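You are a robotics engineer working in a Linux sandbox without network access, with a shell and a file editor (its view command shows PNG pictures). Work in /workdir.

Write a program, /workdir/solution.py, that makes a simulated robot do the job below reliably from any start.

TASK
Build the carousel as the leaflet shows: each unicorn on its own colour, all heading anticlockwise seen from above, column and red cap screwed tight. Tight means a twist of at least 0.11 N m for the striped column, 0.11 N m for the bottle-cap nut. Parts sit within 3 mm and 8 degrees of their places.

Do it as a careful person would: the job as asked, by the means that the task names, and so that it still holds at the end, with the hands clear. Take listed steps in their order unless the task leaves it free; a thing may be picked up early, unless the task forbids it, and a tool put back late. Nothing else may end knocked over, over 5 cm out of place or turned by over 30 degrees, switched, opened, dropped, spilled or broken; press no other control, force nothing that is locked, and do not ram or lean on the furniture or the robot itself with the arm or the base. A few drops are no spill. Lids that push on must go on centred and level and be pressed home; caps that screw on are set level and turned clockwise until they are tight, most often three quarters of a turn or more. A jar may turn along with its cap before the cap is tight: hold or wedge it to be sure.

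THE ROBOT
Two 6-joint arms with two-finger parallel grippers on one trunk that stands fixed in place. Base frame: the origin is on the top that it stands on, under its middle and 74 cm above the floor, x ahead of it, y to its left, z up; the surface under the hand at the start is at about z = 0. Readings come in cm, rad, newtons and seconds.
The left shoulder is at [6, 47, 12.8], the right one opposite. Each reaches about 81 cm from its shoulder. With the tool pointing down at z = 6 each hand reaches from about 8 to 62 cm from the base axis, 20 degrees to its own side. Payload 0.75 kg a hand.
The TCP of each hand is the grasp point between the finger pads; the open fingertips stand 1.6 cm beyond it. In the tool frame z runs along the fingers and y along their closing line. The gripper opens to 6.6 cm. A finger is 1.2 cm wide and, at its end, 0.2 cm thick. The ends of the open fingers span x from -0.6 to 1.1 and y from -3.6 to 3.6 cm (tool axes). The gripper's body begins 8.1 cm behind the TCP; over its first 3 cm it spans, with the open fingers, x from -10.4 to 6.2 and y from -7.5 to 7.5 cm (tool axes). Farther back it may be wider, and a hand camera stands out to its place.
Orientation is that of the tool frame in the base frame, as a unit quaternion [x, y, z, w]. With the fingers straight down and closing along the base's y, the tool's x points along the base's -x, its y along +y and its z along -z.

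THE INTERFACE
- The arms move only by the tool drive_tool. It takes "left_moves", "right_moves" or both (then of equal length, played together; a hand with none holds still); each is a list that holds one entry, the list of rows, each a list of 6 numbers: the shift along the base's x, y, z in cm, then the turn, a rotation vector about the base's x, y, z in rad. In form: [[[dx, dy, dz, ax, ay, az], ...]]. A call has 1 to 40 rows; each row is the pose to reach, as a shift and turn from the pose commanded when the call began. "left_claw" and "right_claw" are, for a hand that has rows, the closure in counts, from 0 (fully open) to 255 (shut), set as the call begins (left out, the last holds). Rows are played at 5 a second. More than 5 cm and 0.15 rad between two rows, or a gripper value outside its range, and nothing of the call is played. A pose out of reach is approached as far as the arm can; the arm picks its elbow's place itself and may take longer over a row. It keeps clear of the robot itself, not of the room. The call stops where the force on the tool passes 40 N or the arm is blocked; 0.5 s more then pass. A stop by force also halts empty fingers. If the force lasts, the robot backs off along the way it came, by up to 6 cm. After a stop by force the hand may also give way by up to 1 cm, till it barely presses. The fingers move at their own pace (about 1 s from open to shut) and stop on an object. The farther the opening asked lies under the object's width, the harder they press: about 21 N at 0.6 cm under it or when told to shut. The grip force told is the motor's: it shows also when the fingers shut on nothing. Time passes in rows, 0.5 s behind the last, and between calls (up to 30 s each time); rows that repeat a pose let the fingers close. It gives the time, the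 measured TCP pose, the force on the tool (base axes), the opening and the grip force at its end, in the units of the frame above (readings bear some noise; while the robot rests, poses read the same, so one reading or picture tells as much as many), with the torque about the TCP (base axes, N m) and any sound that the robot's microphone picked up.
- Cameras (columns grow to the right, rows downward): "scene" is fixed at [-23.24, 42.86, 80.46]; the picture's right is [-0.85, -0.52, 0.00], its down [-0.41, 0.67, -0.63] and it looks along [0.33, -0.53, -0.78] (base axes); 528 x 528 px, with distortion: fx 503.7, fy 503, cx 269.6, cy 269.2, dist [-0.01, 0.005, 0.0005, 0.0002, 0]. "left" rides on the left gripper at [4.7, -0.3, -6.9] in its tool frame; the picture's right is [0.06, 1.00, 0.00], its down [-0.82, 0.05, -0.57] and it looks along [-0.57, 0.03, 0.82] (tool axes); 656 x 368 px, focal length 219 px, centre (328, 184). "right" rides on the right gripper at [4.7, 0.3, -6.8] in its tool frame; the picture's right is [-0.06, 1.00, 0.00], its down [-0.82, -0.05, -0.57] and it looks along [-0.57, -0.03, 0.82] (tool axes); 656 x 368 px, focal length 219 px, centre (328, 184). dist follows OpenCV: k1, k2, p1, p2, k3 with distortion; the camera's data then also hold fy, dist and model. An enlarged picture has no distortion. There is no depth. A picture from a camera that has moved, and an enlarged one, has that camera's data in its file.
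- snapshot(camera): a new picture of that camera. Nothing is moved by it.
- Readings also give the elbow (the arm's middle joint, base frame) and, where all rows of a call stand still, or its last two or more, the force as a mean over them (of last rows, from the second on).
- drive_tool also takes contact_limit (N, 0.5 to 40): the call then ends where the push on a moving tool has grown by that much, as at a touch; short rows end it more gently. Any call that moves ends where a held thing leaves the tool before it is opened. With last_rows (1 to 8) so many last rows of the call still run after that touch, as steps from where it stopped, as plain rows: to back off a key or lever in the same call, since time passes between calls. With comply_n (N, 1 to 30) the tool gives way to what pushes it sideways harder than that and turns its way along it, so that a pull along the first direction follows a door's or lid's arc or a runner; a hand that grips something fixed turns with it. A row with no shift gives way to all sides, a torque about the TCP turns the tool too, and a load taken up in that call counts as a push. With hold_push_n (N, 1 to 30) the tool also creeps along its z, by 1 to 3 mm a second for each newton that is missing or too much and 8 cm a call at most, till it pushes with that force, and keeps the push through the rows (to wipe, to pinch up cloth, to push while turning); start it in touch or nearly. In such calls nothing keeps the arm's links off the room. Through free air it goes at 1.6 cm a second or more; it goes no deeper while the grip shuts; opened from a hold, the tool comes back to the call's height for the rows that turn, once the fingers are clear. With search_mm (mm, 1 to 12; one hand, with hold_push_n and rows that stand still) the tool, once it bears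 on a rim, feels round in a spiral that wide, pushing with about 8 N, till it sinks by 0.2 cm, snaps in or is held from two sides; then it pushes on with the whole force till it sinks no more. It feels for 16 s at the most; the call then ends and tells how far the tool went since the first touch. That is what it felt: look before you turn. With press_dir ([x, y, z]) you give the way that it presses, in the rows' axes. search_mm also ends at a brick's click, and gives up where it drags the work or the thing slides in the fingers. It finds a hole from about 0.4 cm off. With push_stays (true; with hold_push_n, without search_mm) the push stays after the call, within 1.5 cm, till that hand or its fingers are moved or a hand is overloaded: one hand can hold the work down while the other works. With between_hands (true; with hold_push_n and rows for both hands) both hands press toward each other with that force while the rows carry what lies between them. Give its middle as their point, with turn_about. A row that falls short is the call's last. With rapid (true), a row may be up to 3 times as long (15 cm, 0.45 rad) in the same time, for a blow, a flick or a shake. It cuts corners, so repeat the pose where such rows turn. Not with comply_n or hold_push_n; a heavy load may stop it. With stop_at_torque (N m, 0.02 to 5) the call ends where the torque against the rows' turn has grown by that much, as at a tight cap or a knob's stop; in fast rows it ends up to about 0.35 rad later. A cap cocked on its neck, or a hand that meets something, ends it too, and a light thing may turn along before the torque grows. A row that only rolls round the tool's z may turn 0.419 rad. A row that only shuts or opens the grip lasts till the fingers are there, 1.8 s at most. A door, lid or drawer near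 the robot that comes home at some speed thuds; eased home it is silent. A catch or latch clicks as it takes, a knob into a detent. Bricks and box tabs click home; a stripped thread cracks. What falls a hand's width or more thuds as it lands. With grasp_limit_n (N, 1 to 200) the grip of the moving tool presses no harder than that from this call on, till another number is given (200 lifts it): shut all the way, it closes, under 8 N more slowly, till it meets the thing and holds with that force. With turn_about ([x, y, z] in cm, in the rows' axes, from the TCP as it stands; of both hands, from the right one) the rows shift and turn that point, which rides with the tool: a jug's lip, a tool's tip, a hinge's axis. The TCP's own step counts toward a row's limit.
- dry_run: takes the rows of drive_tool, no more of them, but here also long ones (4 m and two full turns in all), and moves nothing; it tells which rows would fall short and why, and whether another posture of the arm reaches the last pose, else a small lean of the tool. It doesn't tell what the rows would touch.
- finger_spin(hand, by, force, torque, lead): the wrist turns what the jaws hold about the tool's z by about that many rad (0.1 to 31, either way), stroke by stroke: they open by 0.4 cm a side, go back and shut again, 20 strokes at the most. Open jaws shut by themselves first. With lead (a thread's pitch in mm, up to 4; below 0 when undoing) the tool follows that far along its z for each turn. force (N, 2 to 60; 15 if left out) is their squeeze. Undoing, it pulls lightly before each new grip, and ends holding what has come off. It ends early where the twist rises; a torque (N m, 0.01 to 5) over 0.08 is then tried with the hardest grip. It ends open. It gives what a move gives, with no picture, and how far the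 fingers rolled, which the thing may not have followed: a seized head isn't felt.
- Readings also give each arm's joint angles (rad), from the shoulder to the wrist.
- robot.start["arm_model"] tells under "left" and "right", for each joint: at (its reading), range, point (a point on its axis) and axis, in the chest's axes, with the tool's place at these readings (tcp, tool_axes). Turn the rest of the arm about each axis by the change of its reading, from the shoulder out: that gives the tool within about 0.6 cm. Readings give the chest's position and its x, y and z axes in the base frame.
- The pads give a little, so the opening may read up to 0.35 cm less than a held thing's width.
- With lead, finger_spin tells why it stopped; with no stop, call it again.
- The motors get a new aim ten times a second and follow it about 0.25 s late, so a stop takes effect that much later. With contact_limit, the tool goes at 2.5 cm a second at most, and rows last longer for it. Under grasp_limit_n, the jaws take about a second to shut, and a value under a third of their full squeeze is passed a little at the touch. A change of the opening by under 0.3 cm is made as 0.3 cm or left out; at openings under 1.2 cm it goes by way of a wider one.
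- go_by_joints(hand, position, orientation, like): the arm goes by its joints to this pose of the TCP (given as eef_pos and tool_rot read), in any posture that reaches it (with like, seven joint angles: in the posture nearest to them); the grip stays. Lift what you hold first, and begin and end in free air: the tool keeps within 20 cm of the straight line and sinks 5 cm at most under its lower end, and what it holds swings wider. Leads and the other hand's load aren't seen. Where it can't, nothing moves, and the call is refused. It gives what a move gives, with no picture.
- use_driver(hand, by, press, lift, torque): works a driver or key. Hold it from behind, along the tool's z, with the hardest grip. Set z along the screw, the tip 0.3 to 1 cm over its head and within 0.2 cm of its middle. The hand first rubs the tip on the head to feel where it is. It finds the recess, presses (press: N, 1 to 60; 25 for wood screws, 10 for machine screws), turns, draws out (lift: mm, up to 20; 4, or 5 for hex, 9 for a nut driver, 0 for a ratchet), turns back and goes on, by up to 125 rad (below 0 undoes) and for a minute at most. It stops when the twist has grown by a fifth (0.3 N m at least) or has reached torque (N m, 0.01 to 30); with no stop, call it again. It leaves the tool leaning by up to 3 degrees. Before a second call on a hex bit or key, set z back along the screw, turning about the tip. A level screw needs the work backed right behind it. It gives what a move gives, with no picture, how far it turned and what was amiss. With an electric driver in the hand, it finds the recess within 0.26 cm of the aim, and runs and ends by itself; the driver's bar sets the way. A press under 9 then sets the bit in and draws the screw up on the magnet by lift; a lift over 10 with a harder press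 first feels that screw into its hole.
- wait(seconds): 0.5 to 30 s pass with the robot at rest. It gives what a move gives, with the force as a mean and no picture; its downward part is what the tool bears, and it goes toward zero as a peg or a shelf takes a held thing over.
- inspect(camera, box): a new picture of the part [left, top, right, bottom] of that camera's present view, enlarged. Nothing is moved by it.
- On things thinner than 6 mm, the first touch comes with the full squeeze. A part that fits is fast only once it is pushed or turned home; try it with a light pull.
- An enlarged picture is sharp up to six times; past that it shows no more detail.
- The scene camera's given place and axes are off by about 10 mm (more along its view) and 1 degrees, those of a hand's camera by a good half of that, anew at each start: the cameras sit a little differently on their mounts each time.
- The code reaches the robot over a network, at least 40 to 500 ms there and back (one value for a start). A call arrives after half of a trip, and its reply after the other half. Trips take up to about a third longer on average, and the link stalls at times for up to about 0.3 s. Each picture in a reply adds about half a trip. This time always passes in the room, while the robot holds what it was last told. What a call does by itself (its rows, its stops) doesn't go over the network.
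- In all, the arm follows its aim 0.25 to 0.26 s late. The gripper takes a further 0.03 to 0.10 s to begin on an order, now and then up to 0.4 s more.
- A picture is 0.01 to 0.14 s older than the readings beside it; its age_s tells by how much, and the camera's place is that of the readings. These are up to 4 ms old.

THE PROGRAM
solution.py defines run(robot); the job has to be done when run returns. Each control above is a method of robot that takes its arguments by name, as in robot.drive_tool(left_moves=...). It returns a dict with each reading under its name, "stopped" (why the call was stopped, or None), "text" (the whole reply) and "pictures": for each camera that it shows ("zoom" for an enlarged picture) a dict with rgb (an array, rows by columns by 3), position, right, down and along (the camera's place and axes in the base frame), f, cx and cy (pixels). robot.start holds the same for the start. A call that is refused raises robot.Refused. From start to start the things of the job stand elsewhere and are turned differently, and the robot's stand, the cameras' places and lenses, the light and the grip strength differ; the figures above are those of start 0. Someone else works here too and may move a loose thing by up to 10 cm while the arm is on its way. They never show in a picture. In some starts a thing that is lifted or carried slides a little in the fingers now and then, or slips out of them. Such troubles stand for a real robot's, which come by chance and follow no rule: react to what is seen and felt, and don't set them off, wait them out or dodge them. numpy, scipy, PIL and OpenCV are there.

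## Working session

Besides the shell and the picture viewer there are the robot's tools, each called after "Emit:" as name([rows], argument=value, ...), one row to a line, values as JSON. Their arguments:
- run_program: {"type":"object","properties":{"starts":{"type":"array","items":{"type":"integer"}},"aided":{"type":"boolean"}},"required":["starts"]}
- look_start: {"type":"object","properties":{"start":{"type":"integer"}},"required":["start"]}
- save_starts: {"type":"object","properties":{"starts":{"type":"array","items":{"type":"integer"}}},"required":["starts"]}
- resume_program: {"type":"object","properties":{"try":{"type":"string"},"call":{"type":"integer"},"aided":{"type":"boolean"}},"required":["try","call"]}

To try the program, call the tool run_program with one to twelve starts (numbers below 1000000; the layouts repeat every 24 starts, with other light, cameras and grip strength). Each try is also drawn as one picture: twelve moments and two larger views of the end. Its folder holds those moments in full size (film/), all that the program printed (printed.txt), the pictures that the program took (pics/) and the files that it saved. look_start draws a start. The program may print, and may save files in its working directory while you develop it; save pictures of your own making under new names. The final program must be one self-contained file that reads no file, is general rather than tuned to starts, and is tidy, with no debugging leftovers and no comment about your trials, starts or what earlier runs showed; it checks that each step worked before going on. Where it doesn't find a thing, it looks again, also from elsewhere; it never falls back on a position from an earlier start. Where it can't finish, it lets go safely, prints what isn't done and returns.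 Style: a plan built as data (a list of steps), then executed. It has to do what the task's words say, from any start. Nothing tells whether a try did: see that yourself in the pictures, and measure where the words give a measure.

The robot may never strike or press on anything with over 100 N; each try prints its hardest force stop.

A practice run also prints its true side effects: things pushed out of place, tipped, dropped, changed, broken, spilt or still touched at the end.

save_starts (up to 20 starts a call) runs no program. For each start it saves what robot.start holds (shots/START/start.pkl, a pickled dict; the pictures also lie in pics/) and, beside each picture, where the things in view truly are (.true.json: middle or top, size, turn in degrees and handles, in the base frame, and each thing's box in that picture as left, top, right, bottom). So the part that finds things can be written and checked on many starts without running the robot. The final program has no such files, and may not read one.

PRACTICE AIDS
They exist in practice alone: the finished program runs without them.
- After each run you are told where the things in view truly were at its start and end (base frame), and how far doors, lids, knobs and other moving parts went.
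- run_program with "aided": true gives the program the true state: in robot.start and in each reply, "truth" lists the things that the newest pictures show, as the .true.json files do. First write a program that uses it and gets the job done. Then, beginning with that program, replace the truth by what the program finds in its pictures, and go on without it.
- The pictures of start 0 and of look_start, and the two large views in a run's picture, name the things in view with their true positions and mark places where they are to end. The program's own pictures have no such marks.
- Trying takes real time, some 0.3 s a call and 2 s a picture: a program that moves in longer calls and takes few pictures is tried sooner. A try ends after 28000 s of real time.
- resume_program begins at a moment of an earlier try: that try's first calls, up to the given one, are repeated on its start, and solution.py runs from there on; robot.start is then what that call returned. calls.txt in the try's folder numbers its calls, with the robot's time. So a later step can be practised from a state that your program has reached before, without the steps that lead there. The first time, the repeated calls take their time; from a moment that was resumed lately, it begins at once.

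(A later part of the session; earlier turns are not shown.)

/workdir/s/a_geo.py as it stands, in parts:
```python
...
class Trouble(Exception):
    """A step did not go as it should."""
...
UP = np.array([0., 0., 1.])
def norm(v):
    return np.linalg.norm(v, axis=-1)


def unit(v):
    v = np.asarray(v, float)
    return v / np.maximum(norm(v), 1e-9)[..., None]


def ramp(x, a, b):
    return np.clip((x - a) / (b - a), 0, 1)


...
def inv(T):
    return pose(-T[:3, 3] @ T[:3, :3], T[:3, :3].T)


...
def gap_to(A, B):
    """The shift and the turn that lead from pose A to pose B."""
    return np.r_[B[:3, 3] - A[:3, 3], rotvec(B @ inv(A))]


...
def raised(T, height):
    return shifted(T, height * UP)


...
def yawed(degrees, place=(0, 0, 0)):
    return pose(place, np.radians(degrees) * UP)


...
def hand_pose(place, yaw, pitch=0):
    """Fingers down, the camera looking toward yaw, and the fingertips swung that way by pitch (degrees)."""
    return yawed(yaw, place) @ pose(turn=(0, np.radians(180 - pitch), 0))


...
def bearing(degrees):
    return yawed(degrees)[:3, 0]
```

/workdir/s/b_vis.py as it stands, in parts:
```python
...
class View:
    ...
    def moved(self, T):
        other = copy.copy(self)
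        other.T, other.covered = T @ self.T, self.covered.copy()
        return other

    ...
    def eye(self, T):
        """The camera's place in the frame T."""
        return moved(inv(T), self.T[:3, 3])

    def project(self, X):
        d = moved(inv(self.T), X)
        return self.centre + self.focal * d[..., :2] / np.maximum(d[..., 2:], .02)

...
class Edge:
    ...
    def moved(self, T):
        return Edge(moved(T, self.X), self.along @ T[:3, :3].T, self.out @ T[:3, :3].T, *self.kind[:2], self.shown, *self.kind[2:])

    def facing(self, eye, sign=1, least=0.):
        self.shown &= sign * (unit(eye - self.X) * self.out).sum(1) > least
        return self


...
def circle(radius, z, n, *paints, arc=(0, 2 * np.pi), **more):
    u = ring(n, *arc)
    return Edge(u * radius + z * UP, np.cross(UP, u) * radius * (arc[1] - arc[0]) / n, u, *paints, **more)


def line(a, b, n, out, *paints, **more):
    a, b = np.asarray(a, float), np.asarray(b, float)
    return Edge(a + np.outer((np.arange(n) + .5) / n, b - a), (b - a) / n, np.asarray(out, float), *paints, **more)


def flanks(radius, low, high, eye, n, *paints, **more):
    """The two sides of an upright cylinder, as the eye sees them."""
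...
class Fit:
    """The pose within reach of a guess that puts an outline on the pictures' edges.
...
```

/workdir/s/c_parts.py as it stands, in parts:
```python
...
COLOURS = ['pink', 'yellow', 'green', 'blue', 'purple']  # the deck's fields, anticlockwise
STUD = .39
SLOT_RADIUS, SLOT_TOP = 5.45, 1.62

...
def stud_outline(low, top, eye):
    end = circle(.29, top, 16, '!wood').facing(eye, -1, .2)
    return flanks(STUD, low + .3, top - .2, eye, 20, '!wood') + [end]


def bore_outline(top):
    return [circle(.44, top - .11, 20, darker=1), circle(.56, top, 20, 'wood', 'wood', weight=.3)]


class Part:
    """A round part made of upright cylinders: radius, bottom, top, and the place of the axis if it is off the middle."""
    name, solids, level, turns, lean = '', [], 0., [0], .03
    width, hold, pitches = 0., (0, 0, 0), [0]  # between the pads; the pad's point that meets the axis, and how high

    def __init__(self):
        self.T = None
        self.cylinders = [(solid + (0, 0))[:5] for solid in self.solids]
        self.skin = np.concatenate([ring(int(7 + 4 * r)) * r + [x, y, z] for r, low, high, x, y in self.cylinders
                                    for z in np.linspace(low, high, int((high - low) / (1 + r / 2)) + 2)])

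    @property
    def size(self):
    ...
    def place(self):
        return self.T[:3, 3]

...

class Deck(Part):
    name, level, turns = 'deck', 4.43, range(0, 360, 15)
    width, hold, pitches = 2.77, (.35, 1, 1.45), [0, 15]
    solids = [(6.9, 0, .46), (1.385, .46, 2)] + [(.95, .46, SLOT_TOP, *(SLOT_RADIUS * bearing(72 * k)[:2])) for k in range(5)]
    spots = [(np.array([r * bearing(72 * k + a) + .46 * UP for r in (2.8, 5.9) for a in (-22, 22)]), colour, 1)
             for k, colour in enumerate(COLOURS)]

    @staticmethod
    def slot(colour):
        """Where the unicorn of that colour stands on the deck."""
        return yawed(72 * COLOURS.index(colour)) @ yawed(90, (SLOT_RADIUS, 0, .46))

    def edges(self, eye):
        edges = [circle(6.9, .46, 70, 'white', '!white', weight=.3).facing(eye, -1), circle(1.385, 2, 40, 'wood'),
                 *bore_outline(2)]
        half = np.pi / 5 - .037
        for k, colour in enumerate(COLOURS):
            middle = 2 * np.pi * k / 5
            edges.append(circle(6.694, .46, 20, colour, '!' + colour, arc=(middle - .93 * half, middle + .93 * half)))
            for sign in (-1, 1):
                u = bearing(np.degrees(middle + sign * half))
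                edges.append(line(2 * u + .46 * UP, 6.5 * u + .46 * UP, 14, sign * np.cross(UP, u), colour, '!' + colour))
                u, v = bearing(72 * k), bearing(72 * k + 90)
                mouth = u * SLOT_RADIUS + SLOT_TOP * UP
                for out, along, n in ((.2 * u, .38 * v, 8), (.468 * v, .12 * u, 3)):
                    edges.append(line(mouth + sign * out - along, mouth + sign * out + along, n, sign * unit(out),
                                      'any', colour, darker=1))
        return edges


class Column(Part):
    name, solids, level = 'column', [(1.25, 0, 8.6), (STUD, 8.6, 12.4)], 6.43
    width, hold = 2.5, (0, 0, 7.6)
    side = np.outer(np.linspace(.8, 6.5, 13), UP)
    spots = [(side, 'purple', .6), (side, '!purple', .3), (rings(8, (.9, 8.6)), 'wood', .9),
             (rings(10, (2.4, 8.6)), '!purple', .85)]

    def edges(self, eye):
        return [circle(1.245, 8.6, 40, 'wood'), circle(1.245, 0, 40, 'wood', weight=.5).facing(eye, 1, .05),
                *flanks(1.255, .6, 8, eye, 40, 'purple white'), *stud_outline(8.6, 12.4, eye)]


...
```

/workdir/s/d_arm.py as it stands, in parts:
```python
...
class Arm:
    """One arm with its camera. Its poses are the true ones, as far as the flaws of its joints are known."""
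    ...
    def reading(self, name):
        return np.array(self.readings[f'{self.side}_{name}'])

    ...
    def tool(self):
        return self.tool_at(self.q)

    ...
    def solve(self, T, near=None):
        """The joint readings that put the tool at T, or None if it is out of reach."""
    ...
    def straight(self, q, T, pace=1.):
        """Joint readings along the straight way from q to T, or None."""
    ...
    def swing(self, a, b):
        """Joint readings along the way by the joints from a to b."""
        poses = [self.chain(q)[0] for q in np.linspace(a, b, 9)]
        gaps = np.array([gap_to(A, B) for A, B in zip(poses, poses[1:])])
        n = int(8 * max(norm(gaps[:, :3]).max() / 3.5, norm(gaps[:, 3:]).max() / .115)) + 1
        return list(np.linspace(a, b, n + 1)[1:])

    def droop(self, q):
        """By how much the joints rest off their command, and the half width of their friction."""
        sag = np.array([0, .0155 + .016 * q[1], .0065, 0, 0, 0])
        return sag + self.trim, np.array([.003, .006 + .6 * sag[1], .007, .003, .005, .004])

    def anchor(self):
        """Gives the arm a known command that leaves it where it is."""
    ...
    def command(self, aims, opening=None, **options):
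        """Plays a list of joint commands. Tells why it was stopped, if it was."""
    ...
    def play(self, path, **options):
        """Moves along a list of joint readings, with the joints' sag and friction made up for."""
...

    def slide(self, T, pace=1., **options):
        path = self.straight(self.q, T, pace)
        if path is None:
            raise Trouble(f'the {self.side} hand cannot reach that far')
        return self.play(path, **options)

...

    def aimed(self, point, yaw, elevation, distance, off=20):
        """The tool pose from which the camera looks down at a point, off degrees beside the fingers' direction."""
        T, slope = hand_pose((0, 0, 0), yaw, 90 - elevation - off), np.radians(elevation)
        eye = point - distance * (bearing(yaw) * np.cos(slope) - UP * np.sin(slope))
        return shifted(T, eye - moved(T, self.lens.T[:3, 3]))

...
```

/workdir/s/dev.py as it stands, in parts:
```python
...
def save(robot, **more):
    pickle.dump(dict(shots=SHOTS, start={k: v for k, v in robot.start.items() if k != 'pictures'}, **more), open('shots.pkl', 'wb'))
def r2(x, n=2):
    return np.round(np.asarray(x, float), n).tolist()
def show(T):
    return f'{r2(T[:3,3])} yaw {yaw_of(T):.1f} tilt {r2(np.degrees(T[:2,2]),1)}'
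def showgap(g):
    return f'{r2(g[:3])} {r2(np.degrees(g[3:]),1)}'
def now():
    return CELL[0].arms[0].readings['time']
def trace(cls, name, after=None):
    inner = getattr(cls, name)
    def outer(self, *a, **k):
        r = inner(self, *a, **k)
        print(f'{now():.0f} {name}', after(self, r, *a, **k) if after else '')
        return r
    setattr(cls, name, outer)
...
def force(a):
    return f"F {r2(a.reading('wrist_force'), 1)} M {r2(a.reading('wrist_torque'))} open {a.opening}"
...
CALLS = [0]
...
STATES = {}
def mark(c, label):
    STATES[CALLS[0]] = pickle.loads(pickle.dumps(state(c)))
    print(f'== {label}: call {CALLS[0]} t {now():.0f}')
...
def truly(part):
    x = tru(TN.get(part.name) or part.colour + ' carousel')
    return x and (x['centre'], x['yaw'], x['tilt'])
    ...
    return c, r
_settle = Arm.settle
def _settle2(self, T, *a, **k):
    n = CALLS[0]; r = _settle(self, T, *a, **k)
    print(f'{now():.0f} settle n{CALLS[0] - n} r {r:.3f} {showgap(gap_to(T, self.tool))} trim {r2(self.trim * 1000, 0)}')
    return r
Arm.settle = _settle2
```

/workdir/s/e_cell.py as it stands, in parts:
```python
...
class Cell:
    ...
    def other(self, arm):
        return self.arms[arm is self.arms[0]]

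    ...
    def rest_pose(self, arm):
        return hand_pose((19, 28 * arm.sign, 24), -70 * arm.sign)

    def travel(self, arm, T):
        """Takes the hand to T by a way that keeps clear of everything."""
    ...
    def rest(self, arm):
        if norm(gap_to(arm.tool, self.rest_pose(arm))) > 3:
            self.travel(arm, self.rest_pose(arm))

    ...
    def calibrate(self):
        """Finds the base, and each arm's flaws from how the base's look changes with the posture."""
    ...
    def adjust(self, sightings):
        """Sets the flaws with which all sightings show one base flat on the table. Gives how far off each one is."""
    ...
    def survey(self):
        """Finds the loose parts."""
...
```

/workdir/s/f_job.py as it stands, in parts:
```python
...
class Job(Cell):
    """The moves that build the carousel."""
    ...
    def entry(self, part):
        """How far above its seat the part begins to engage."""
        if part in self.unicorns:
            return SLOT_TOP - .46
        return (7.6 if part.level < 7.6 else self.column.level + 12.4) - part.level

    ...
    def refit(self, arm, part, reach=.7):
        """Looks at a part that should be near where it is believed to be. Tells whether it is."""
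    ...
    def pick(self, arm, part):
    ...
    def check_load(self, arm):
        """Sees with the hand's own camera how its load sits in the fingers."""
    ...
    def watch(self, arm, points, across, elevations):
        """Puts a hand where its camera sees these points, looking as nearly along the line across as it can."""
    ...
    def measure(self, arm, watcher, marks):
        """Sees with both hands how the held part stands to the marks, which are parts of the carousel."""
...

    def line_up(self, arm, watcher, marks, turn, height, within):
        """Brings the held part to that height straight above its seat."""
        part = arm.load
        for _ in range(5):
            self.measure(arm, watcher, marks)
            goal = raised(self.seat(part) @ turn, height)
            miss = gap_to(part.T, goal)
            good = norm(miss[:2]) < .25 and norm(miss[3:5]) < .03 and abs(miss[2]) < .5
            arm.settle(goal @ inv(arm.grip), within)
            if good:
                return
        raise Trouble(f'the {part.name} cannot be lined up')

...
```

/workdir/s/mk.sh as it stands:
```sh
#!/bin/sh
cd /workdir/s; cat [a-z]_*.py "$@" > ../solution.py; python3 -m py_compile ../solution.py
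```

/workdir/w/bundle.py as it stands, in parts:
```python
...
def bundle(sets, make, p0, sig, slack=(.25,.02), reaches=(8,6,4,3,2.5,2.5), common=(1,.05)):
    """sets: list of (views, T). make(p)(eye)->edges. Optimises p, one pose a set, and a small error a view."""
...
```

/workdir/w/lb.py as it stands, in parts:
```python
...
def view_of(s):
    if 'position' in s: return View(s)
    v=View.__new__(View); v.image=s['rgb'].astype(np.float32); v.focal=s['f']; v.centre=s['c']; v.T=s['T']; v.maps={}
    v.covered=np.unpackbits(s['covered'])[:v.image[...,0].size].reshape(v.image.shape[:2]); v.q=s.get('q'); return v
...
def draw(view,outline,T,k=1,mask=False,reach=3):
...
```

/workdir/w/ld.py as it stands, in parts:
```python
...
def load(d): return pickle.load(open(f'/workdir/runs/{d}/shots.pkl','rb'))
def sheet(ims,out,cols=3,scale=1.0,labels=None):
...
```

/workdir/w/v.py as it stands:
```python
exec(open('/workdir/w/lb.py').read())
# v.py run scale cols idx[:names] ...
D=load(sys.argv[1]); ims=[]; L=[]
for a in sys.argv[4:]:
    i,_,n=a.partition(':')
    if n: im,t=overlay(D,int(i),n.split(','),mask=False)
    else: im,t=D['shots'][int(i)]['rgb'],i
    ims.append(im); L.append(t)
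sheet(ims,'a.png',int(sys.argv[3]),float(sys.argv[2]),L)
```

```bash
cd /workdir/s; python3 - <<'E'
s=open('c_parts.py').read()
a=s.index("class Deck(Part):"); b=s.index("class Column(Part):")
s=s[:a]+'''class Deck(Part):
    name, level, turns = 'deck', 4.43, range(0, 360, 15)
    width, hold, pitches = 2.8, (.35, 1, 1.45), [0, 15]
    solids = [(7, 0, FLOOR), (1.4, FLOOR, 2)] + [
        (.56, FLOOR, SLOT_TOP, *moved(yawed(72 * k), [SLOT_RADIUS, y, 0])[:2]) for k in range(5) for y in (-.35, .35)]
    spots = [(np.array([r * bearing(72 * k + a) + FLOOR * UP for r in (2.8, 5.9) for a in (-22, 22)]), colour, 1)
             for k, colour in enumerate(COLOURS)]

    @staticmethod
    def slot(colour):
        """Where the unicorn of that colour stands on the deck."""
        return yawed(72 * COLOURS.index(colour)) @ yawed(90, (SLOT_RADIUS, 0, .4))

    def edges(self, eye):
        edges = [circle(7, FLOOR, 70, 'white', '!white', weight=.3).facing(eye, -1),
                 circle(7, 0, 70, 'grey', weight=.3).facing(eye, 1, .3), circle(1.4, 2, 40, 'wood'), *bore_outline(2)]
        half = np.pi / 5 - .037
        for k, colour in enumerate(COLOURS):
            middle, u, v = 2 * np.pi * k / 5, bearing(72 * k), bearing(72 * k + 90)
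            mouth = u * SLOT_RADIUS + SLOT_TOP * UP
            edges.append(circle(6.8, FLOOR, 20, colour, '!' + colour, arc=(middle - .93 * half, middle + .93 * half)))
            for sign in (-1, 1):
                spoke = bearing(np.degrees(middle + sign * half))
                edges.append(line(2 * spoke + FLOOR * UP, 6.5 * spoke + FLOOR * UP, 14, sign * np.cross(UP, spoke),
                                  colour, '!' + colour))
                for out, along, n in ((.172 * u, .38 * v, 8), (.476 * v, .12 * u, 3)):
                    side = mouth + sign * out
                    edges.append(line(side - along, side + along, n, sign * unit(out), 'any', colour, darker=1))
                for out, along, n in ((.495 * u, .7 * v, 10), (.8 * v, .42 * u, 6)):
                    side = mouth + sign * out
                    edges.append(line(side - along, side + along, n, sign * unit(out), colour, colour,
                                      darker=-1).facing(eye, 1, .2))
        return edges


'''+s[b:]
s=s.replace("SLOT_RADIUS, SLOT_TOP = 5.45, 1.62","FLOOR, SLOT_RADIUS, SLOT_TOP = .44, 5.605, 1.61  # on the deck")
open('c_parts.py','w').write(s)
s=open('f_job.py').read()
s=s.replace("return SLOT_TOP - .46","return SLOT_TOP - .4")
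open('f_job.py','w').write(s)
E
cd ../w; python3 v.py 013_start5 1.0 2 33:deck 37:deck,base 39:deck 45:deck,column
cat > b3.py <<'E'
exec(open('/workdir/w/bundle.py').read())
def make(p):
    r,rt,h,top,rb,band1,band2=p
    return lambda eye:[circle(rt,h,40,'wood').facing(eye,-1,-.9 if eye[2]>h else .1),circle(rb,0,40,'wood',weight=.5).facing(eye,1,.05),*flanks(r,.6,8,eye,40,'purple white'),*stud_outline(8.6,top,eye),
       circle(r,band1,30,'purple white','wood',weight=.5).facing(eye,1,.1)]
sets=[]
for r,groups in (('013_start5',[(15,16,17,18,23,24,25,40,41)]),('013_start13',[(15,16,35,36)])):
    D=load(r)
    for g in groups:
        T=D['shots'][g[-1]]['parts']['column']; vs=[view_of(D['shots'][i]) for i in g]
        T=Fit(vs,Column().outline,T,(.5,.03),.5).T
        print(show(T))
        sets.append((vs,T))
p,fits=bundle(sets,make,[1.255,1.245,8.6,12.4,1.245,.5,8.1],[.1,.1,.3,.001,.1,.3,.3],slack=(.12,.01),common=(1,.02),reaches=(5,4,3,2.5,2.5))
print(r2(p,3)); 
ims=[]
for v,T in fits:
    print(show(T))
    im=draw(v,make(p),T,2); u=v.project(moved(T,[0,0,6]))*2; u=np.clip(u,[150,300],[1162,436]).astype(int)
    ims.append(im[u[1]-300:u[1]+300,u[0]-150:u[0]+150])
sheet(ims,'b.png',7,.7)
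E
python3 b3.py
```

```text
[22.06, 15.22, 0.46] yaw 0.0 tilt [-0.5, -0.2]
[22.5, 14.89, 0.52] yaw 0.0 tilt [0.6, -0.1]
[1.259, 1.228, 8.448, 12.4, 1.351, 0.292, 8.1]
[22.26, 15.11, 0.83] yaw -0.0 tilt [-0.6, 0.8]
[22.23, 15.12, 0.79] yaw -0.0 tilt [-1.1, 0.8]
[21.72, 15.06, 0.85] yaw -0.0 tilt [-0.2, -0.0]
[21.97, 15.25, 0.73] yaw -0.0 tilt [-0.7, 0.4]
[21.99, 15.16, 0.8] yaw -0.0 tilt [-0.5, 0.3]
[22.06, 15.23, 0.81] yaw -0.0 tilt [-0.5, 0.3]
[21.99, 15.16, 0.8] yaw -0.0 tilt [-0.5, 0.3]
[21.95, 15.18, 1.03] yaw -0.0 tilt [-0.5, 0.0]
[21.95, 15.16, 0.73] yaw -0.0 tilt [-0.2, 0.1]
[22.55, 14.76, 0.88] yaw -0.0 tilt [-0.3, 0.1]
[22.56, 14.88, 0.8] yaw -0.0 tilt [-0.6, 0.4]
[22.62, 14.93, 0.88] yaw -0.0 tilt [-0.6, -0.2]
[22.58, 14.87, 0.78] yaw -0.0 tilt [-0.5, -0.1]
```

View /workdir/w/b.png

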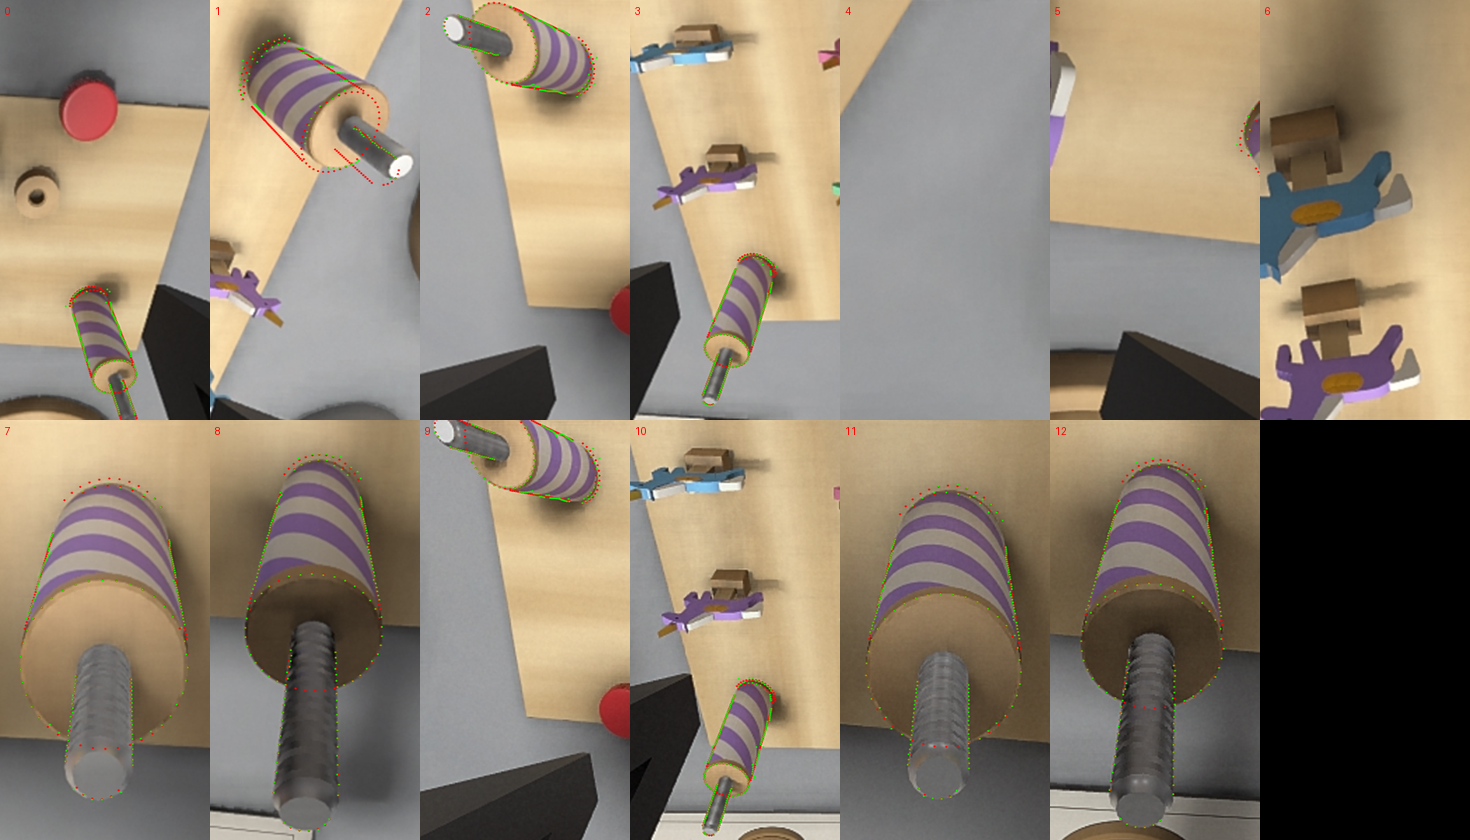

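View /workdir/w/a.png

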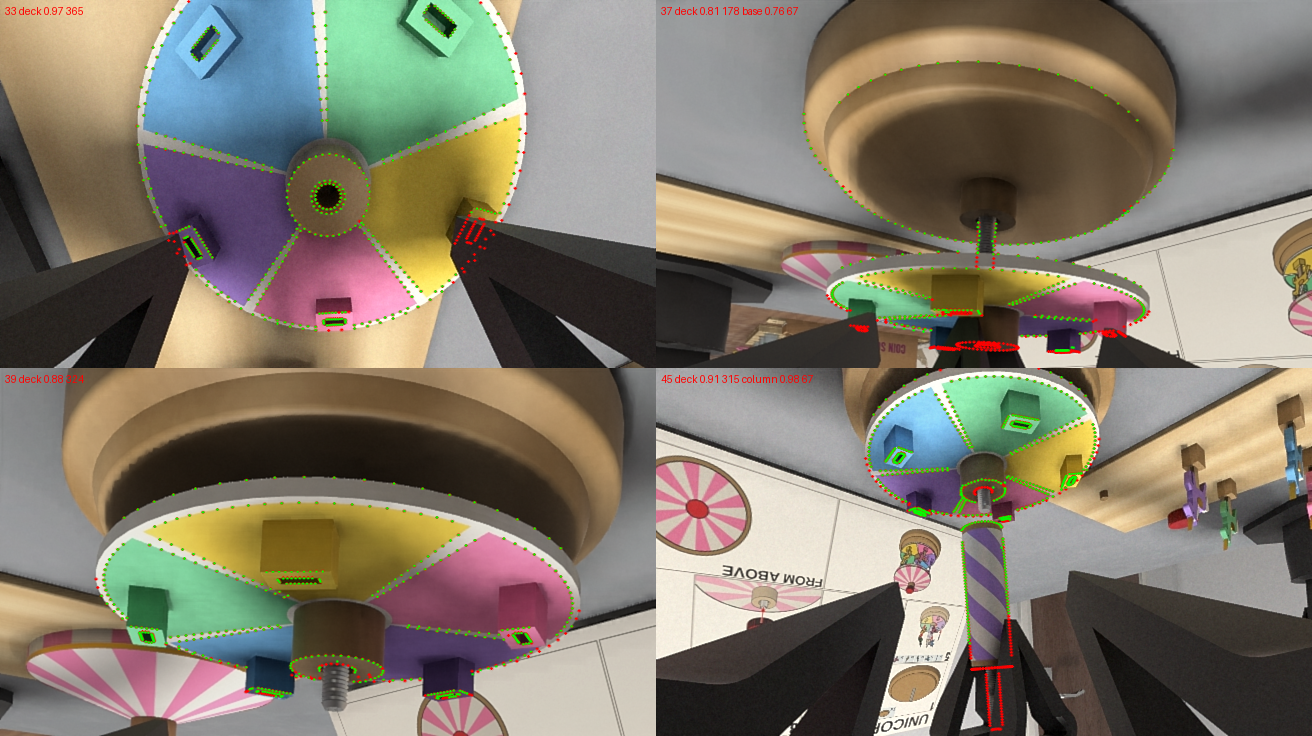

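```bash
cd /workdir/s; sed -i 's/\[(1.25, 0, 8.6), (STUD, 8.6, 12.4)\]/[(1.25, 0, 8.5), (STUD, 8.5, 12.4)]/; s/rings(8, (.9, 8.6))/rings(8, (.9, 8.5))/; s/rings(10, (2.4, 8.6))/rings(10, (2.4, 8.5))/; s/circle(1.245, 8.6, 40/circle(1.235, 8.5, 40/; s/circle(1.245, 0, 40/circle(1.235, 0, 40/; s/stud_outline(8.6, 12.4/stud_outline(8.5, 12.4/' c_parts.py
cat > exp8.py <<'E'
def run(robot):
    c = Job(robot)
    np.set_printoptions(formatter={'float': lambda v: '%5.1f' % v})
    try:
        a = c.arms[0]
        for b in c.arms:
            b.anchor(); b.play(b.swing(b.q, b.solve(c.rest_pose(b))))
        for x, y, z, yaw, pitch in ((20, 2, 14, -30, 30), (14, -3, 14, -100, 30)):
            T = hand_pose((x, y, z), yaw, pitch)
            p = moved(inv(T), T[:3, 3] - 4.5 * UP)
            a.play(a.swing(a.q, a.solve(raised(T, 2))))
            goal = a.solve(T, a.q)
            rate = goal - a.solve(raised(T, 1), goal)
            way = np.sign(rate); sag, fr = a.droop(goal)
            print('rate', rate * 1000)
            for pace in (.15, .4):
                trim = np.zeros(6)
                for k in range(6):
                    def at(h):
                        return goal - rate * h - way * np.maximum(.015 - np.abs(rate), 0) * ramp(h, .5, 1.5) - sag + trim
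                    up = [at(h) - way * fr for h in (.5, 1, 1.5, 1.5)]
                    down = [at(h) + way * fr for h in np.linspace(1.5, 0, int(1.5 / pace) + 1)]
                    a.command(up + down)
                    e = a.q - goal
                    print(pace, e * 1000, (moved(a.tool, p) - moved(T, p)) * 10)
                    if k in (0, 3): trim -= e
    except Exception:
        traceback.print_exc()
E
./mk.sh dev.py exp8.py
```

```text
(no output)
```

Emit:
run_program(starts=[5], aided=true)

```text
start 5: the program ran to its end; ended at 96 s after 30 calls; force stops 0; side effects: none; picture: runs/024_start5/film.png
truly, at the start (base frame, cm): carousel base middle [20.3, -2.3, 3.8], turned -42.0 degrees; wooden spacer middle [17.1, 22.8, 1.3], turned -81.0 degrees; carousel deck middle [4.9, -23.8, 1.6], turned 95.0 degrees; pink carousel unicorn middle [7.9, 24.0, 4.2], turned -90.0 degrees; yellow carousel unicorn middle [1.9, 24.0, 4.2], turned -90.0 degrees; green carousel unicorn middle [13.9, 24.0, 4.2], turned -90.0 degrees; blue carousel unicorn middle [7.9, 15.0, 4.2], turned -90.0 degrees; purple carousel unicorn middle [13.9, 15.0, 4.2], turned -90.0 degrees; striped canopy middle [22.2, -27.0, 3.0], turned 89.0 degrees; striped column middle [22.0, 15.0, 6.8], turned 90.0 degrees; bottle-cap nut middle [19.3, 27.7, 1.3], turned 121.0 degrees; carousel leaflet middle [45.5, -6.5, 13.3], turned -96.0 degrees; rider board middle [12.5, 19.5, 1.1], turned -90.0 degrees; canopy board middle [13.4, -26.9, 0.3], turned -91.0 degrees
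truly, at the end (base frame, cm): carousel base middle [20.3, -2.3, 3.8], turned -42.0 degrees; wooden spacer middle [17.1, 22.8, 1.3], turned -81.0 degrees; carousel deck middle [4.9, -23.8, 1.6], turned 95.0 degrees; pink carousel unicorn middle [7.9, 24.0, 4.2], turned -90.0 degrees; yellow carousel unicorn middle [1.9, 24.0, 4.2], turned -90.0 degrees; green carousel unicorn middle [13.9, 24.0, 4.2], turned -90.0 degrees; blue carousel unicorn middle [7.9, 15.0, 4.2], turned -90.0 degrees; purple carousel unicorn middle [13.9, 15.0, 4.2], turned -90.0 degrees; striped canopy middle [22.2, -27.0, 3.0], turned 89.0 degrees; striped column middle [22.0, 15.0, 6.8], turned 90.0 degrees; bottle-cap nut middle [19.3, 27.7, 1.3], turned 121.0 degrees; canopy board middle [13.4, -26.9, 0.3], turned -91.0 degrees; rider board middle [12.5, 19.5, 1.1], turned -90.0 degrees; carousel leaflet middle [45.5, -6.5, 13.3], turned -96.0 degrees
rate [  0.0  10.1  20.8  -9.8 -27.1  17.7]
0.15 [  2.8   2.3   0.1  -3.3  -1.0   8.3] [ -0.8  -0.7  -0.8]
0.15 [ -2.6   1.0  -3.9   8.8   3.3 -12.7] [ -0.1   0.2   0.1]
0.15 [ -0.5   0.7  -3.1   5.1   4.3  -9.7] [ -0.4   0.3   0.2]
0.15 [ -0.8   2.5  -5.3   6.8   5.7  -7.7] [ -0.5   0.0  -0.1]
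0.15 [ -0.7  -1.7   2.7  -3.0  -2.7  -0.7] [  0.7   0.3   0.2]
0.15 [  1.1  -1.7   5.7  -3.1  -5.6   1.3] [ -0.3   0.2  -0.7]
0.4 [ -1.1  -3.2   5.4   1.8  -4.9   4.3] [ -0.2   0.5  -0.3]
0.4 [  2.8   8.0 -10.1  -0.1   9.3  -0.7] [ -0.6  -1.1  -0.6]
0.4 [  2.9   7.9  -9.4   0.0   8.8  -2.7] [ -0.6  -1.0  -0.8]
0.4 [  3.0   6.9 -10.6  -0.2   8.4   3.3] [ -0.7  -1.6   0.1]
0.4 [ -2.0  -2.7   4.6   2.1  -4.4  -5.7] [  0.3   0.7  -0.3]
0.4 [ -4.3  -1.1   0.5   3.8   1.1 -10.7] [  1.4   1.2   0.0]
rate [ -0.0   9.7  20.9   8.1 -29.4 -11.8]
0.15 [  0.3  -0.5   4.0  -2.2  -6.3  -2.7] [  0.6   0.0  -0.8]
0.15 [  1.3   1.8  -4.3  -5.9   4.8   6.3] [  0.1  -0.0   0.1]
0.15 [ -0.7   1.2  -3.2  -6.1   4.3   2.3] [  1.2   0.4   0.0]
0.15 [ -0.8   1.3  -1.4  -1.1   4.1  -0.7] [  0.3   0.6  -0.5]
0.15 [ -0.5   0.9  -1.7   1.0  -0.9  -2.7] [  0.3  -0.7   0.3]
0.15 [  0.6  -0.3  -0.3  -1.0  -4.5  -0.7] [  0.3  -1.0   0.6]
0.4 [ -1.0   1.5   1.2  -2.3   0.1  -2.7] [  0.8   0.6  -1.3]
0.4 [  0.9   1.3  -0.9  -1.0  -4.5   1.3] [  0.2  -1.1   0.0]
0.4 [  1.1  -1.0  -1.9  -3.8  -0.7   6.3] [  0.2  -0.6   1.1]
0.4 [  1.8   0.3   0.3   0.7  -2.4  -0.7] [ -0.8  -0.6   0.0]
0.4 [ -2.8   0.6  -2.0  -1.3   3.3  -0.7] [  1.4   0.4   0.1]
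0.4 [ -3.8  -4.0   0.4   0.5   4.7  -2.7] [  1.4   1.2   1.5]
```

```bash
cd /workdir/s; python3 - <<'E'
s=open('d_arm.py').read()
a=s.index("    def slide(self, T, pace=1., **options):"); b=s.index("    def aimed(self")
s=s[:a]+'''    def way_to(self, T, pace=1.):
        path = self.straight(self.q, T, pace)
        if path is None:
            raise Trouble(f'the {self.side} hand cannot reach that far')
        return path

    def slide(self, T, pace=1., **options):
        return self.play(self.way_to(T, pace), **options)

    def settle(self, T, within=.12, rise=1.):
        """Comes down to T through free air, again and again until it rests near enough."""
        path = self.way_to(T)
        for _ in range(5):
            if self.play(path):
                raise Trouble(f'the {self.side} hand met something')
            self.trim += .7 * (self.q - path[-1])
            if norm(gap_to(self.tool, T) * [1, 1, .5, 5, 5, 2]) < within:
                break
            top = self.straight(path[-1], raised(T, rise), 2) or path
            aside = np.maximum(.012 - np.abs(top[-1] - path[-1]), 0) * np.sign(self.q - path[-1])
            path = [path[-1] + share * (top[-1] - path[-1] + aside) for share in (.5, 1, .75, .5, .25, 0)]

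    def set_opening(self, opening, **options):
        self.command([self.aim] * (6 if abs(opening - self.opening) > 2.5 else 4), opening, **options)

    def roll(self, to, **options):
        """Turns the last joint alone to this reading."""
        turn = (to - self.aim[5]) * np.eye(6)[5]
        return self.command(list(np.linspace(self.aim, self.aim + turn, int(norm(turn) / .4) + 2)[1:]), **options)

'''+s[b:]
open('d_arm.py','w').write(s)

s=open('f_job.py').read()
a=s.index("    def line_up(self"); 
s=s[:a]+'''    def line_up(self, arm, watcher, marks, turn):
        """Brings the held part close and straight above its seat."""
        part = arm.load
        for _ in range(5):
            self.measure(arm, watcher, marks)
            goal = raised(self.seat(part) @ turn, self.entry(part) + .6)
            miss = gap_to(part.T, goal)
            arm.settle(goal @ inv(arm.grip), .1)
            if norm(miss[:2]) < .25 and norm(miss[3:5]) < .03 and abs(miss[2]) < .5:
                return
        raise Trouble(f'the {part.name} cannot be lined up')

    def bring(self, arm, part, marks):
        """Carries the held part over its seat, and the other hand to where it can watch. Gives the part's turn there."""
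        watcher = self.other(arm)
        self.rest(watcher)
        settings = self.settings(arm, part, arm.grip)
        if not settings:
            raise Trouble(f'the {arm.side} hand cannot bring the {part.name} to its place')
        turn = inv(self.seat(part)) @ settings[0][1]
        hover = raised(settings[0][1], self.entry(part) + 1.5)
        self.travel(arm, hover @ inv(arm.grip))
        self.check_load(arm)
        arm.settle(raised(hover, -.5) @ inv(arm.grip), .3)
        points = moved(hover, np.outer([-1.6, -1, -.5, 0] if part.size < 13 else [-5.5, -5], UP))
        self.watch(watcher, points, arm.tool[:3, 1], (22, 14, 30))
        return turn

    def height(self, part):
        """How far the part is above its seat."""
        return part.place[2] - self.seat(part)[2, 3]

    def insert(self, arm, marks, turn):
        """Lowers the held part onto its stud or into its slot. If it lands on the rim, it is lifted and lined up anew."""
        part, watcher = arm.load, self.other(arm)
        entry = self.entry(part)
        for _ in range(6):
            self.line_up(arm, watcher, marks, turn)
            seat = self.seat(part) @ turn
            arm.slide(raised(seat, entry - .8) @ inv(arm.grip), .25)
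            if self.height(part) < entry - .35:
                if not part.thread:
                    arm.slide(raised(seat, -.1) @ inv(arm.grip), .35, contact_limit=14)
                return
            arm.slide(raised(seat, entry + 1) @ inv(arm.grip), .5)
        raise Trouble(f'the {part.name} does not go on')

    def release(self, arm):
        part = arm.load
        arm.load = None
        arm.set_opening(part.width + 1.6)
        arm.slide(raised(arm.tool, 3.5), 1)
'''
open('f_job.py','w').write(s)
s=open('c_parts.py').read()
s=s.replace("    name, solids, level, turns, lean = '', [], 0., [0], .03\n","    name, solids, level, turns, lean = '', [], 0., [0], .03\n    thread = 0.  # how far it screws down\n")
s=s.replace("    width, hold = 2.5, (0, 0, 7.6)\n","    width, hold, thread = 2.5, (.2, 0, 7), .57\n")
open('c_parts.py','w').write(s)
s=open('dev.py').read()
a=s.index("_settle = Arm.settle")
s=s[:a]+'''_settle = Arm.settle
def _settle2(self, T, *a, **k):
    n = CALLS[0]; r = _settle(self, T, *a, **k)
    print(f'{now():.0f} settle n{CALLS[0] - n} {showgap(gap_to(T, self.tool))}')
    return r
Arm.settle = _settle2
trace(Job, 'insert', lambda s, r, arm, *a: f'{showgap(gap_to(s.seat(arm.load), arm.load.T))} {force(arm)}')
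'''
open('dev.py','w').write(s)
E
cat > exp5.py <<'E'
def run(robot):
    c = Job(robot)
    try:
        S = c.calibrate()
        print('n', len(S), 'miss', r2(c.adjust(S), 1), 'base', r2(c.base.place), [r2(a.tint) for a in c.arms])
        c.survey()
        mark(c, 'survey')
        for part in (c.spacer, c.deck, c.column):
            arm = c.arms[int(part.place[1] < 0)]
            c.pick(arm, part)
            mark(c, 'picked')
            marks = [c.base] + [c.deck] * (part is c.column)
            turn = c.bring(arm, part, marks)
            c.insert(arm, marks, turn)
            mark(c, 'inserted')
            if part is c.column:
                break
            seat = c.seat(part) @ turn
            c.release(arm)
            part.T = seat
            c.built.append(part)
            c.refit(c.other(arm), part); print('true', truly(part), truly(c.base), show(c.base.T))
            part.T = seat
            c.rest(arm)
            mark(c, 'placed')
    except Exception:
        traceback.print_exc()
    save(robot, states=STATES)
E
./mk.sh dev.py exp5.py
```

```text
(no output)
```

Emit:
run_program(starts=[5,13], aided=true)

```text
start 5: the program ran to its end; ended at 413 s after 164 calls; force stops 0; side effects: uc column is still touched; picture: runs/025_start5/film.png
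truly, at the start (base frame, cm): carousel base middle [20.3, -2.3, 3.8], turned -42.0 degrees; wooden spacer middle [17.1, 22.8, 1.3], turned -81.0 degrees; carousel deck middle [4.9, -23.8, 1.6], turned 95.0 degrees; pink carousel unicorn middle [7.9, 24.0, 4.2], turned -90.0 degrees; yellow carousel unicorn middle [1.9, 24.0, 4.2], turned -90.0 degrees; green carousel unicorn middle [13.9, 24.0, 4.2], turned -90.0 degrees; blue carousel unicorn middle [7.9, 15.0, 4.2], turned -90.0 degrees; purple carousel unicorn middle [13.9, 15.0, 4.2], turned -90.0 degrees; striped canopy middle [22.2, -27.0, 3.0], turned 89.0 degrees; striped column middle [22.0, 15.0, 6.8], turned 90.0 degrees; bottle-cap nut middle [19.3, 27.7, 1.3], turned 121.0 degrees; carousel leaflet middle [45.5, -6.5, 13.3], turned -96.0 degrees; rider board middle [12.5, 19.5, 1.1], turned -90.0 degrees; canopy board middle [13.4, -26.9, 0.3], turned -91.0 degrees
truly, at the end (base frame, cm): carousel base middle [20.3, -2.3, 3.8], turned -42.0 degrees; carousel deck middle [20.3, -2.3, 5.4], turned 179.0 degrees; pink carousel unicorn middle [7.8, 24.1, 4.2], turned -90.0 degrees; yellow carousel unicorn middle [1.8, 24.0, 4.2], turned -90.0 degrees; green carousel unicorn middle [13.8, 24.1, 4.2], turned -90.0 degrees; blue carousel unicorn middle [7.9, 15.1, 4.2], turned -90.0 degrees; purple carousel unicorn middle [13.9, 15.1, 4.2], turned -90.0 degrees; striped canopy middle [22.2, -27.0, 3.0], turned 89.0 degrees; striped column middle [20.4, -2.3, 13.4], turned -16.0 degrees; bottle-cap nut middle [19.2, 27.8, 1.3], turned 122.0 degrees; canopy board middle [13.4, -26.9, 0.3], turned -91.0 degrees; carousel leaflet middle [45.5, -6.5, 13.3], turned -96.0 degrees; rider board middle [12.5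, 19.6, 1.1], turned -90.0 degrees
17 pick deck grip [0.28, -0.01, 2.44] [0.0, 0.0, -1.0] F [0.2, -0.2, -5.7] M [0.29, 0.13, -0.06] open 2.69
== picked: call 124 t 317
322 check_load [#38 sh 0.90 sup 241 d [0.0, 0.0, 0.0] [0.1, 0.0, 0.0]] part [20.11, -1.75, 9.48] yaw 89.9 tilt [-0.5, -0.1] true ([20.3, -2.0, 10.5], -180.0, 0)
325 settle n1 [-0.02, 0.11, 0.17] [0.1, -0.1, 0.1]
330 watch [7.8, 10.2, 14.2] [0.57, -0.56, -0.6]
330 register [#39 sh 0.77 sup 70 d [0.41, -0.03, -0.01] [0.6, 0.2, 0.0]]
330 measure [#39 sh 0.74 sup 178 d [-0.31, 0.03, 0.04] [0.2, 0.2, -1.1]] off [-0.02, 0.34, 4.26] [-0.6, 0.3, 91.1]
338 settle n3 [0.0, 0.01, 0.1] [0.2, -0.0, -0.3]
338 register [#40 sh 0.77 sup 66 d [0.41, -0.05, 0.0] [0.6, 0.2, 0.0]]
338 measure [#40 sh 0.76 sup 192 d [0.02, 0.01, -0.02] [-0.0, 0.0, -0.0]] off [-0.01, 0.0, 3.89] [-0.2, 0.2, 89.7]
341 settle n1 [-0.0, -0.05, 0.14] [0.1, 0.0, 0.1]
347 insert [0.01, 0.07, 0.14] [-0.1, -0.0, 90.0] F [1.0, 1.9, -1.6] M [-0.04, 0.09, -0.02] open 2.69
== inserted: call 136 t 347
352 refit deck True [#41 sh 0.86 sup 347 d [0.42, 0.08, -0.02] [0.5, -0.1, 0.1]]
true ([20.3, -2.3, 5.4], 179.0, 0) ([20.3, -2.3, 3.8], -42.0, 0) [20.13, -1.9, -0.05] yaw -0.0 tilt [-0.2, 0.2]
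== placed: call 140 t 356
363 refit column True [#42 sh 0.72 sup 95 d [-0.02, -0.07, 0.11] [0.1, 0.3, 0.0]]
369 settle n1 [0.03, 0.03, 0.18] [-0.1, -0.3, -0.3]
369 refit column True [#43 sh 0.74 sup 106 d [0.05, -0.06, -0.17] [-0.1, 0.4, 0.0]]
372 settle n1 [-0.02, -0.06, 0.05] [-0.1, 0.1, -0.1]
380 check_load [#44 sh 0.79 sup 72 d [0.03, 0.05, 0.11] [-0.6, 0.5, 0.0]] part [21.49, 15.34, 2.43] yaw 0.0 tilt [1.0, -1.0] true ([22.0, 15.0, 9.0], 90.0, 1)
383 pick column grip [0.35, 0.05, 7.09] [-0.01, -0.01, -1.0] F [-0.6, 0.9, -3.4] M [0.06, 0.08, 0.0] open 2.35
== picked: call 152 t 383
388 check_load [#45 sh 0.78 sup 72 d [-0.03, 0.01, -0.01] [-0.0, -0.3, 0.0]] part [20.21, -1.87, 8.61] yaw -104.9 tilt [-0.2, 0.2] true ([20.3, -2.3, 15.2], -15.0, 0)
391 settle n1 [0.05, -0.0, -0.15] [0.1, -0.1, 0.0]
398 watch [4.0, -10.5, 15.3] [0.77, 0.4, -0.49]
398 register [#46 sh 0.90 sup 245 d [0.1, -0.04, -0.04] [0.1, 0.2, -1.0]]
398 register [#47 sh 0.86 sup 303 d [0.1, -0.31, -0.28] [-0.3, -0.1, -0.2]]
398 measure [#46,47 sh 0.79 sup 113 d [-0.06, 0.01, 0.04] [-0.0, -0.2, 0.0]] off [-0.02, -0.02, 2.07] [-0.0, -0.6, -103.9]
410 settle n4 [0.0, 0.0, -0.12] [0.2, -0.0, -0.1]
413 insert [0.01, -0.02, 0.37] [0.2, -0.2, -105.1] F [5.0, -15.2, 5.3] M [0.42, 0.05, 0.03] open 2.35
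== inserted: call 164 t 413

start 13: the program ran to its end; ended at 318 s after 156 calls; force stops 0; side effects: uc column is still touched; picture: runs/025_start13/film.png
truly, at the start (base frame, cm): carousel base middle [17.5, -1.0, 3.8], turned -107.0 degrees; wooden spacer middle [-1.3, 27.8, 1.1], turned 147.0 degrees; carousel deck middle [0.9, -29.6, 1.6], turned -78.0 degrees; pink carousel unicorn middle [8.7, 24.5, 4.2], turned -92.0 degrees; yellow carousel unicorn middle [2.7, 24.7, 4.2], turned -92.0 degrees; green carousel unicorn middle [14.7, 24.3, 4.2], turned -92.0 degrees; blue carousel unicorn middle [8.4, 15.5, 4.2], turned -92.0 degrees; purple carousel unicorn middle [14.4, 15.3, 4.2], turned -92.0 degrees; striped canopy middle [23.2, -27.5, 3.0], turned -171.0 degrees; striped column middle [22.5, 15.0, 6.8], turned 88.0 degrees; bottle-cap nut middle [20.8, 26.9, 1.3], turned -113.0 degrees; carousel leaflet middle [43.4, 4.0, 13.3], turned -91.0 degrees; rider board middle [13.1, 19.8, 1.1], turned -92.0 degrees; canopy board middle [12.5, -23.4, 0.3], turned -85.0 degrees
truly, at the end (base frame, cm): carousel base middle [17.5, -1.0, 3.8], turned -107.0 degrees; carousel deck middle [17.6, -1.1, 5.4], turned -61.0 degrees; pink carousel unicorn middle [8.7, 24.6, 4.2], turned -92.0 degrees; yellow carousel unicorn middle [2.7, 24.8, 4.2], turned -92.0 degrees; green carousel unicorn middle [14.7, 24.4, 4.2], turned -92.0 degrees; blue carousel unicorn middle [8.4, 15.6, 4.2], turned -92.0 degrees; purple carousel unicorn middle [14.4, 15.4, 4.2], turned -92.0 degrees; striped canopy middle [23.2, -27.5, 3.0], turned -171.0 degrees; striped column middle [17.5, -1.0, 13.3], turned -3.0 degrees; bottle-cap nut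 middle [20.7, 27.0, 1.3], turned -113.0 degrees; canopy board middle [12.5, -23.4, 0.3], turned -85.0 degrees; rider board middle [13.0, 20.0, 1.1], turned -92.0 degrees; carousel leaflet middle [43.4, 4.0, 13.3], turned -91.0 degrees
ip [0.32, -0.03, 2.38] [0.0, 0.0, -1.0] F [-2.3, 2.0, -3.0] M [0.0, -0.01, 0.02] open 2.67
== picked: call 113 t 232
236 check_load [#33 sh 0.91 sup 247 d [-0.01, 0.0, -0.0] [-0.1, -0.7, 0.0]] part [18.0, -1.03, 9.12] yaw -149.8 tilt [-0.0, -0.6] true ([17.5, -0.9, 10.1], -60.0, 1)
237 settle n1 [0.04, -0.02, 0.12] [0.2, 0.1, 0.2]
242 watch [6.9, 10.2, 13.6] [0.55, -0.57, -0.6]
242 register [#34 sh 0.76 sup 68 d [0.15, -0.16, -0.02] [0.1, 0.3, -0.0]]
242 measure [#34 sh 0.79 sup 161 d [-0.24, 0.18, -0.02] [0.4, 0.2, -0.5]] off [-0.06, 0.28, 4.33] [0.3, -0.2, -149.3]
243 settle n1 [-0.04, 0.03, -0.14] [-0.2, -0.2, -0.0]
243 register [#35 sh 0.76 sup 61 d [0.14, -0.18, -0.02] [0.1, 0.3, -0.0]]
243 measure [#35 sh 0.81 sup 184 d [-0.01, 0.0, 0.02] [-0.0, 0.0, 0.2]] off [-0.03, 0.03, 3.62] [0.1, -0.4, -150.2]
250 settle n3 [0.06, 0.01, 0.12] [0.2, 0.1, -0.1]
255 insert [0.03, 0.02, -0.06] [-0.1, 0.2, -150.2] F [3.4, 8.4, 1.0] M [-0.07, -0.06, -0.02] open 2.67
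== inserted: call 125 t 255
260 refit deck True [#36 sh 0.85 sup 317 d [0.1, -0.12, -0.07] [-0.1, -0.0, -0.2]]
true ([17.6, -1.1, 5.4], -61.0, 0) ([17.5, -1.0, 3.8], -107.0, 0) [17.94, -1.04, 0.01] yaw 0.0 tilt [0.0, 0.0]
== placed: call 129 t 263
269 refit column True [#37 sh 0.77 sup 104 d [-0.28, 0.08, 0.38] [-0.5, 0.1, 0.0]]
276 settle n2 [0.09, -0.05, 0.0] [-0.1, -0.0, 0.0]
276 refit column True [#38 sh 0.81 sup 117 d [-0.05, 0.03, -0.06] [0.1, 0.2, 0.0]]
283 settle n3 [-0.04, 0.05, 0.1] [-0.1, 0.1, -0.1]
290 check_load [#39 sh 0.86 sup 85 d [0.06, 0.0, 0.03] [0.0, 0.3, 0.0]] part [22.43, 15.13, 2.87] yaw 0.0 tilt [0.5, -0.5] true ([22.4, 15.2, 9.0], 88.0, 0)
292 pick column grip [0.33, 0.0, 6.96] [-0.01, 0.0, -1.0] F [-0.8, -1.3, -1.3] M [0.29, 0.04, 0.03] open 2.35
== picked: call 144 t 292
296 check_load [#40 sh 0.90 sup 89 d [-0.02, -0.0, 0.06] [0.0, 0.6, 0.0]] part [18.03, -1.2, 9.29] yaw -89.8 tilt [-0.1, -0.1] true ([17.5, -1.2, 15.5], -2.0, 1)
298 settle n1 [-0.03, -0.06, -0.05] [0.0, 0.0, 0.0]
304 watch [3.4, -9.7, 17.9] [0.69, 0.4, -0.61]
304 register [#41 sh 0.90 sup 252 d [0.11, 0.02, -0.07] [-0.0, 0.2, -0.5]]
304 register [#42 sh 0.92 sup 322 d [0.15, -0.49, -0.41] [-0.5, -0.2, -0.5]]
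304 measure [#41,42 sh 0.85 sup 132 d [-0.11, 0.01, -0.01] [-0.1, -0.7, 0.0]] off [-0.11, -0.15, 2.23] [-0.6, -0.7, -89.5]
315 settle n5 [-0.09, 0.04, -0.08] [0.1, 0.1, -0.1]
318 insert [-0.06, -0.05, 0.72] [-0.5, -0.3, -90.0] F [-2.4, 8.3, -5.1] M [-0.43, -0.06, 0.01] open 2.35
== inserted: call 156 t 318
```

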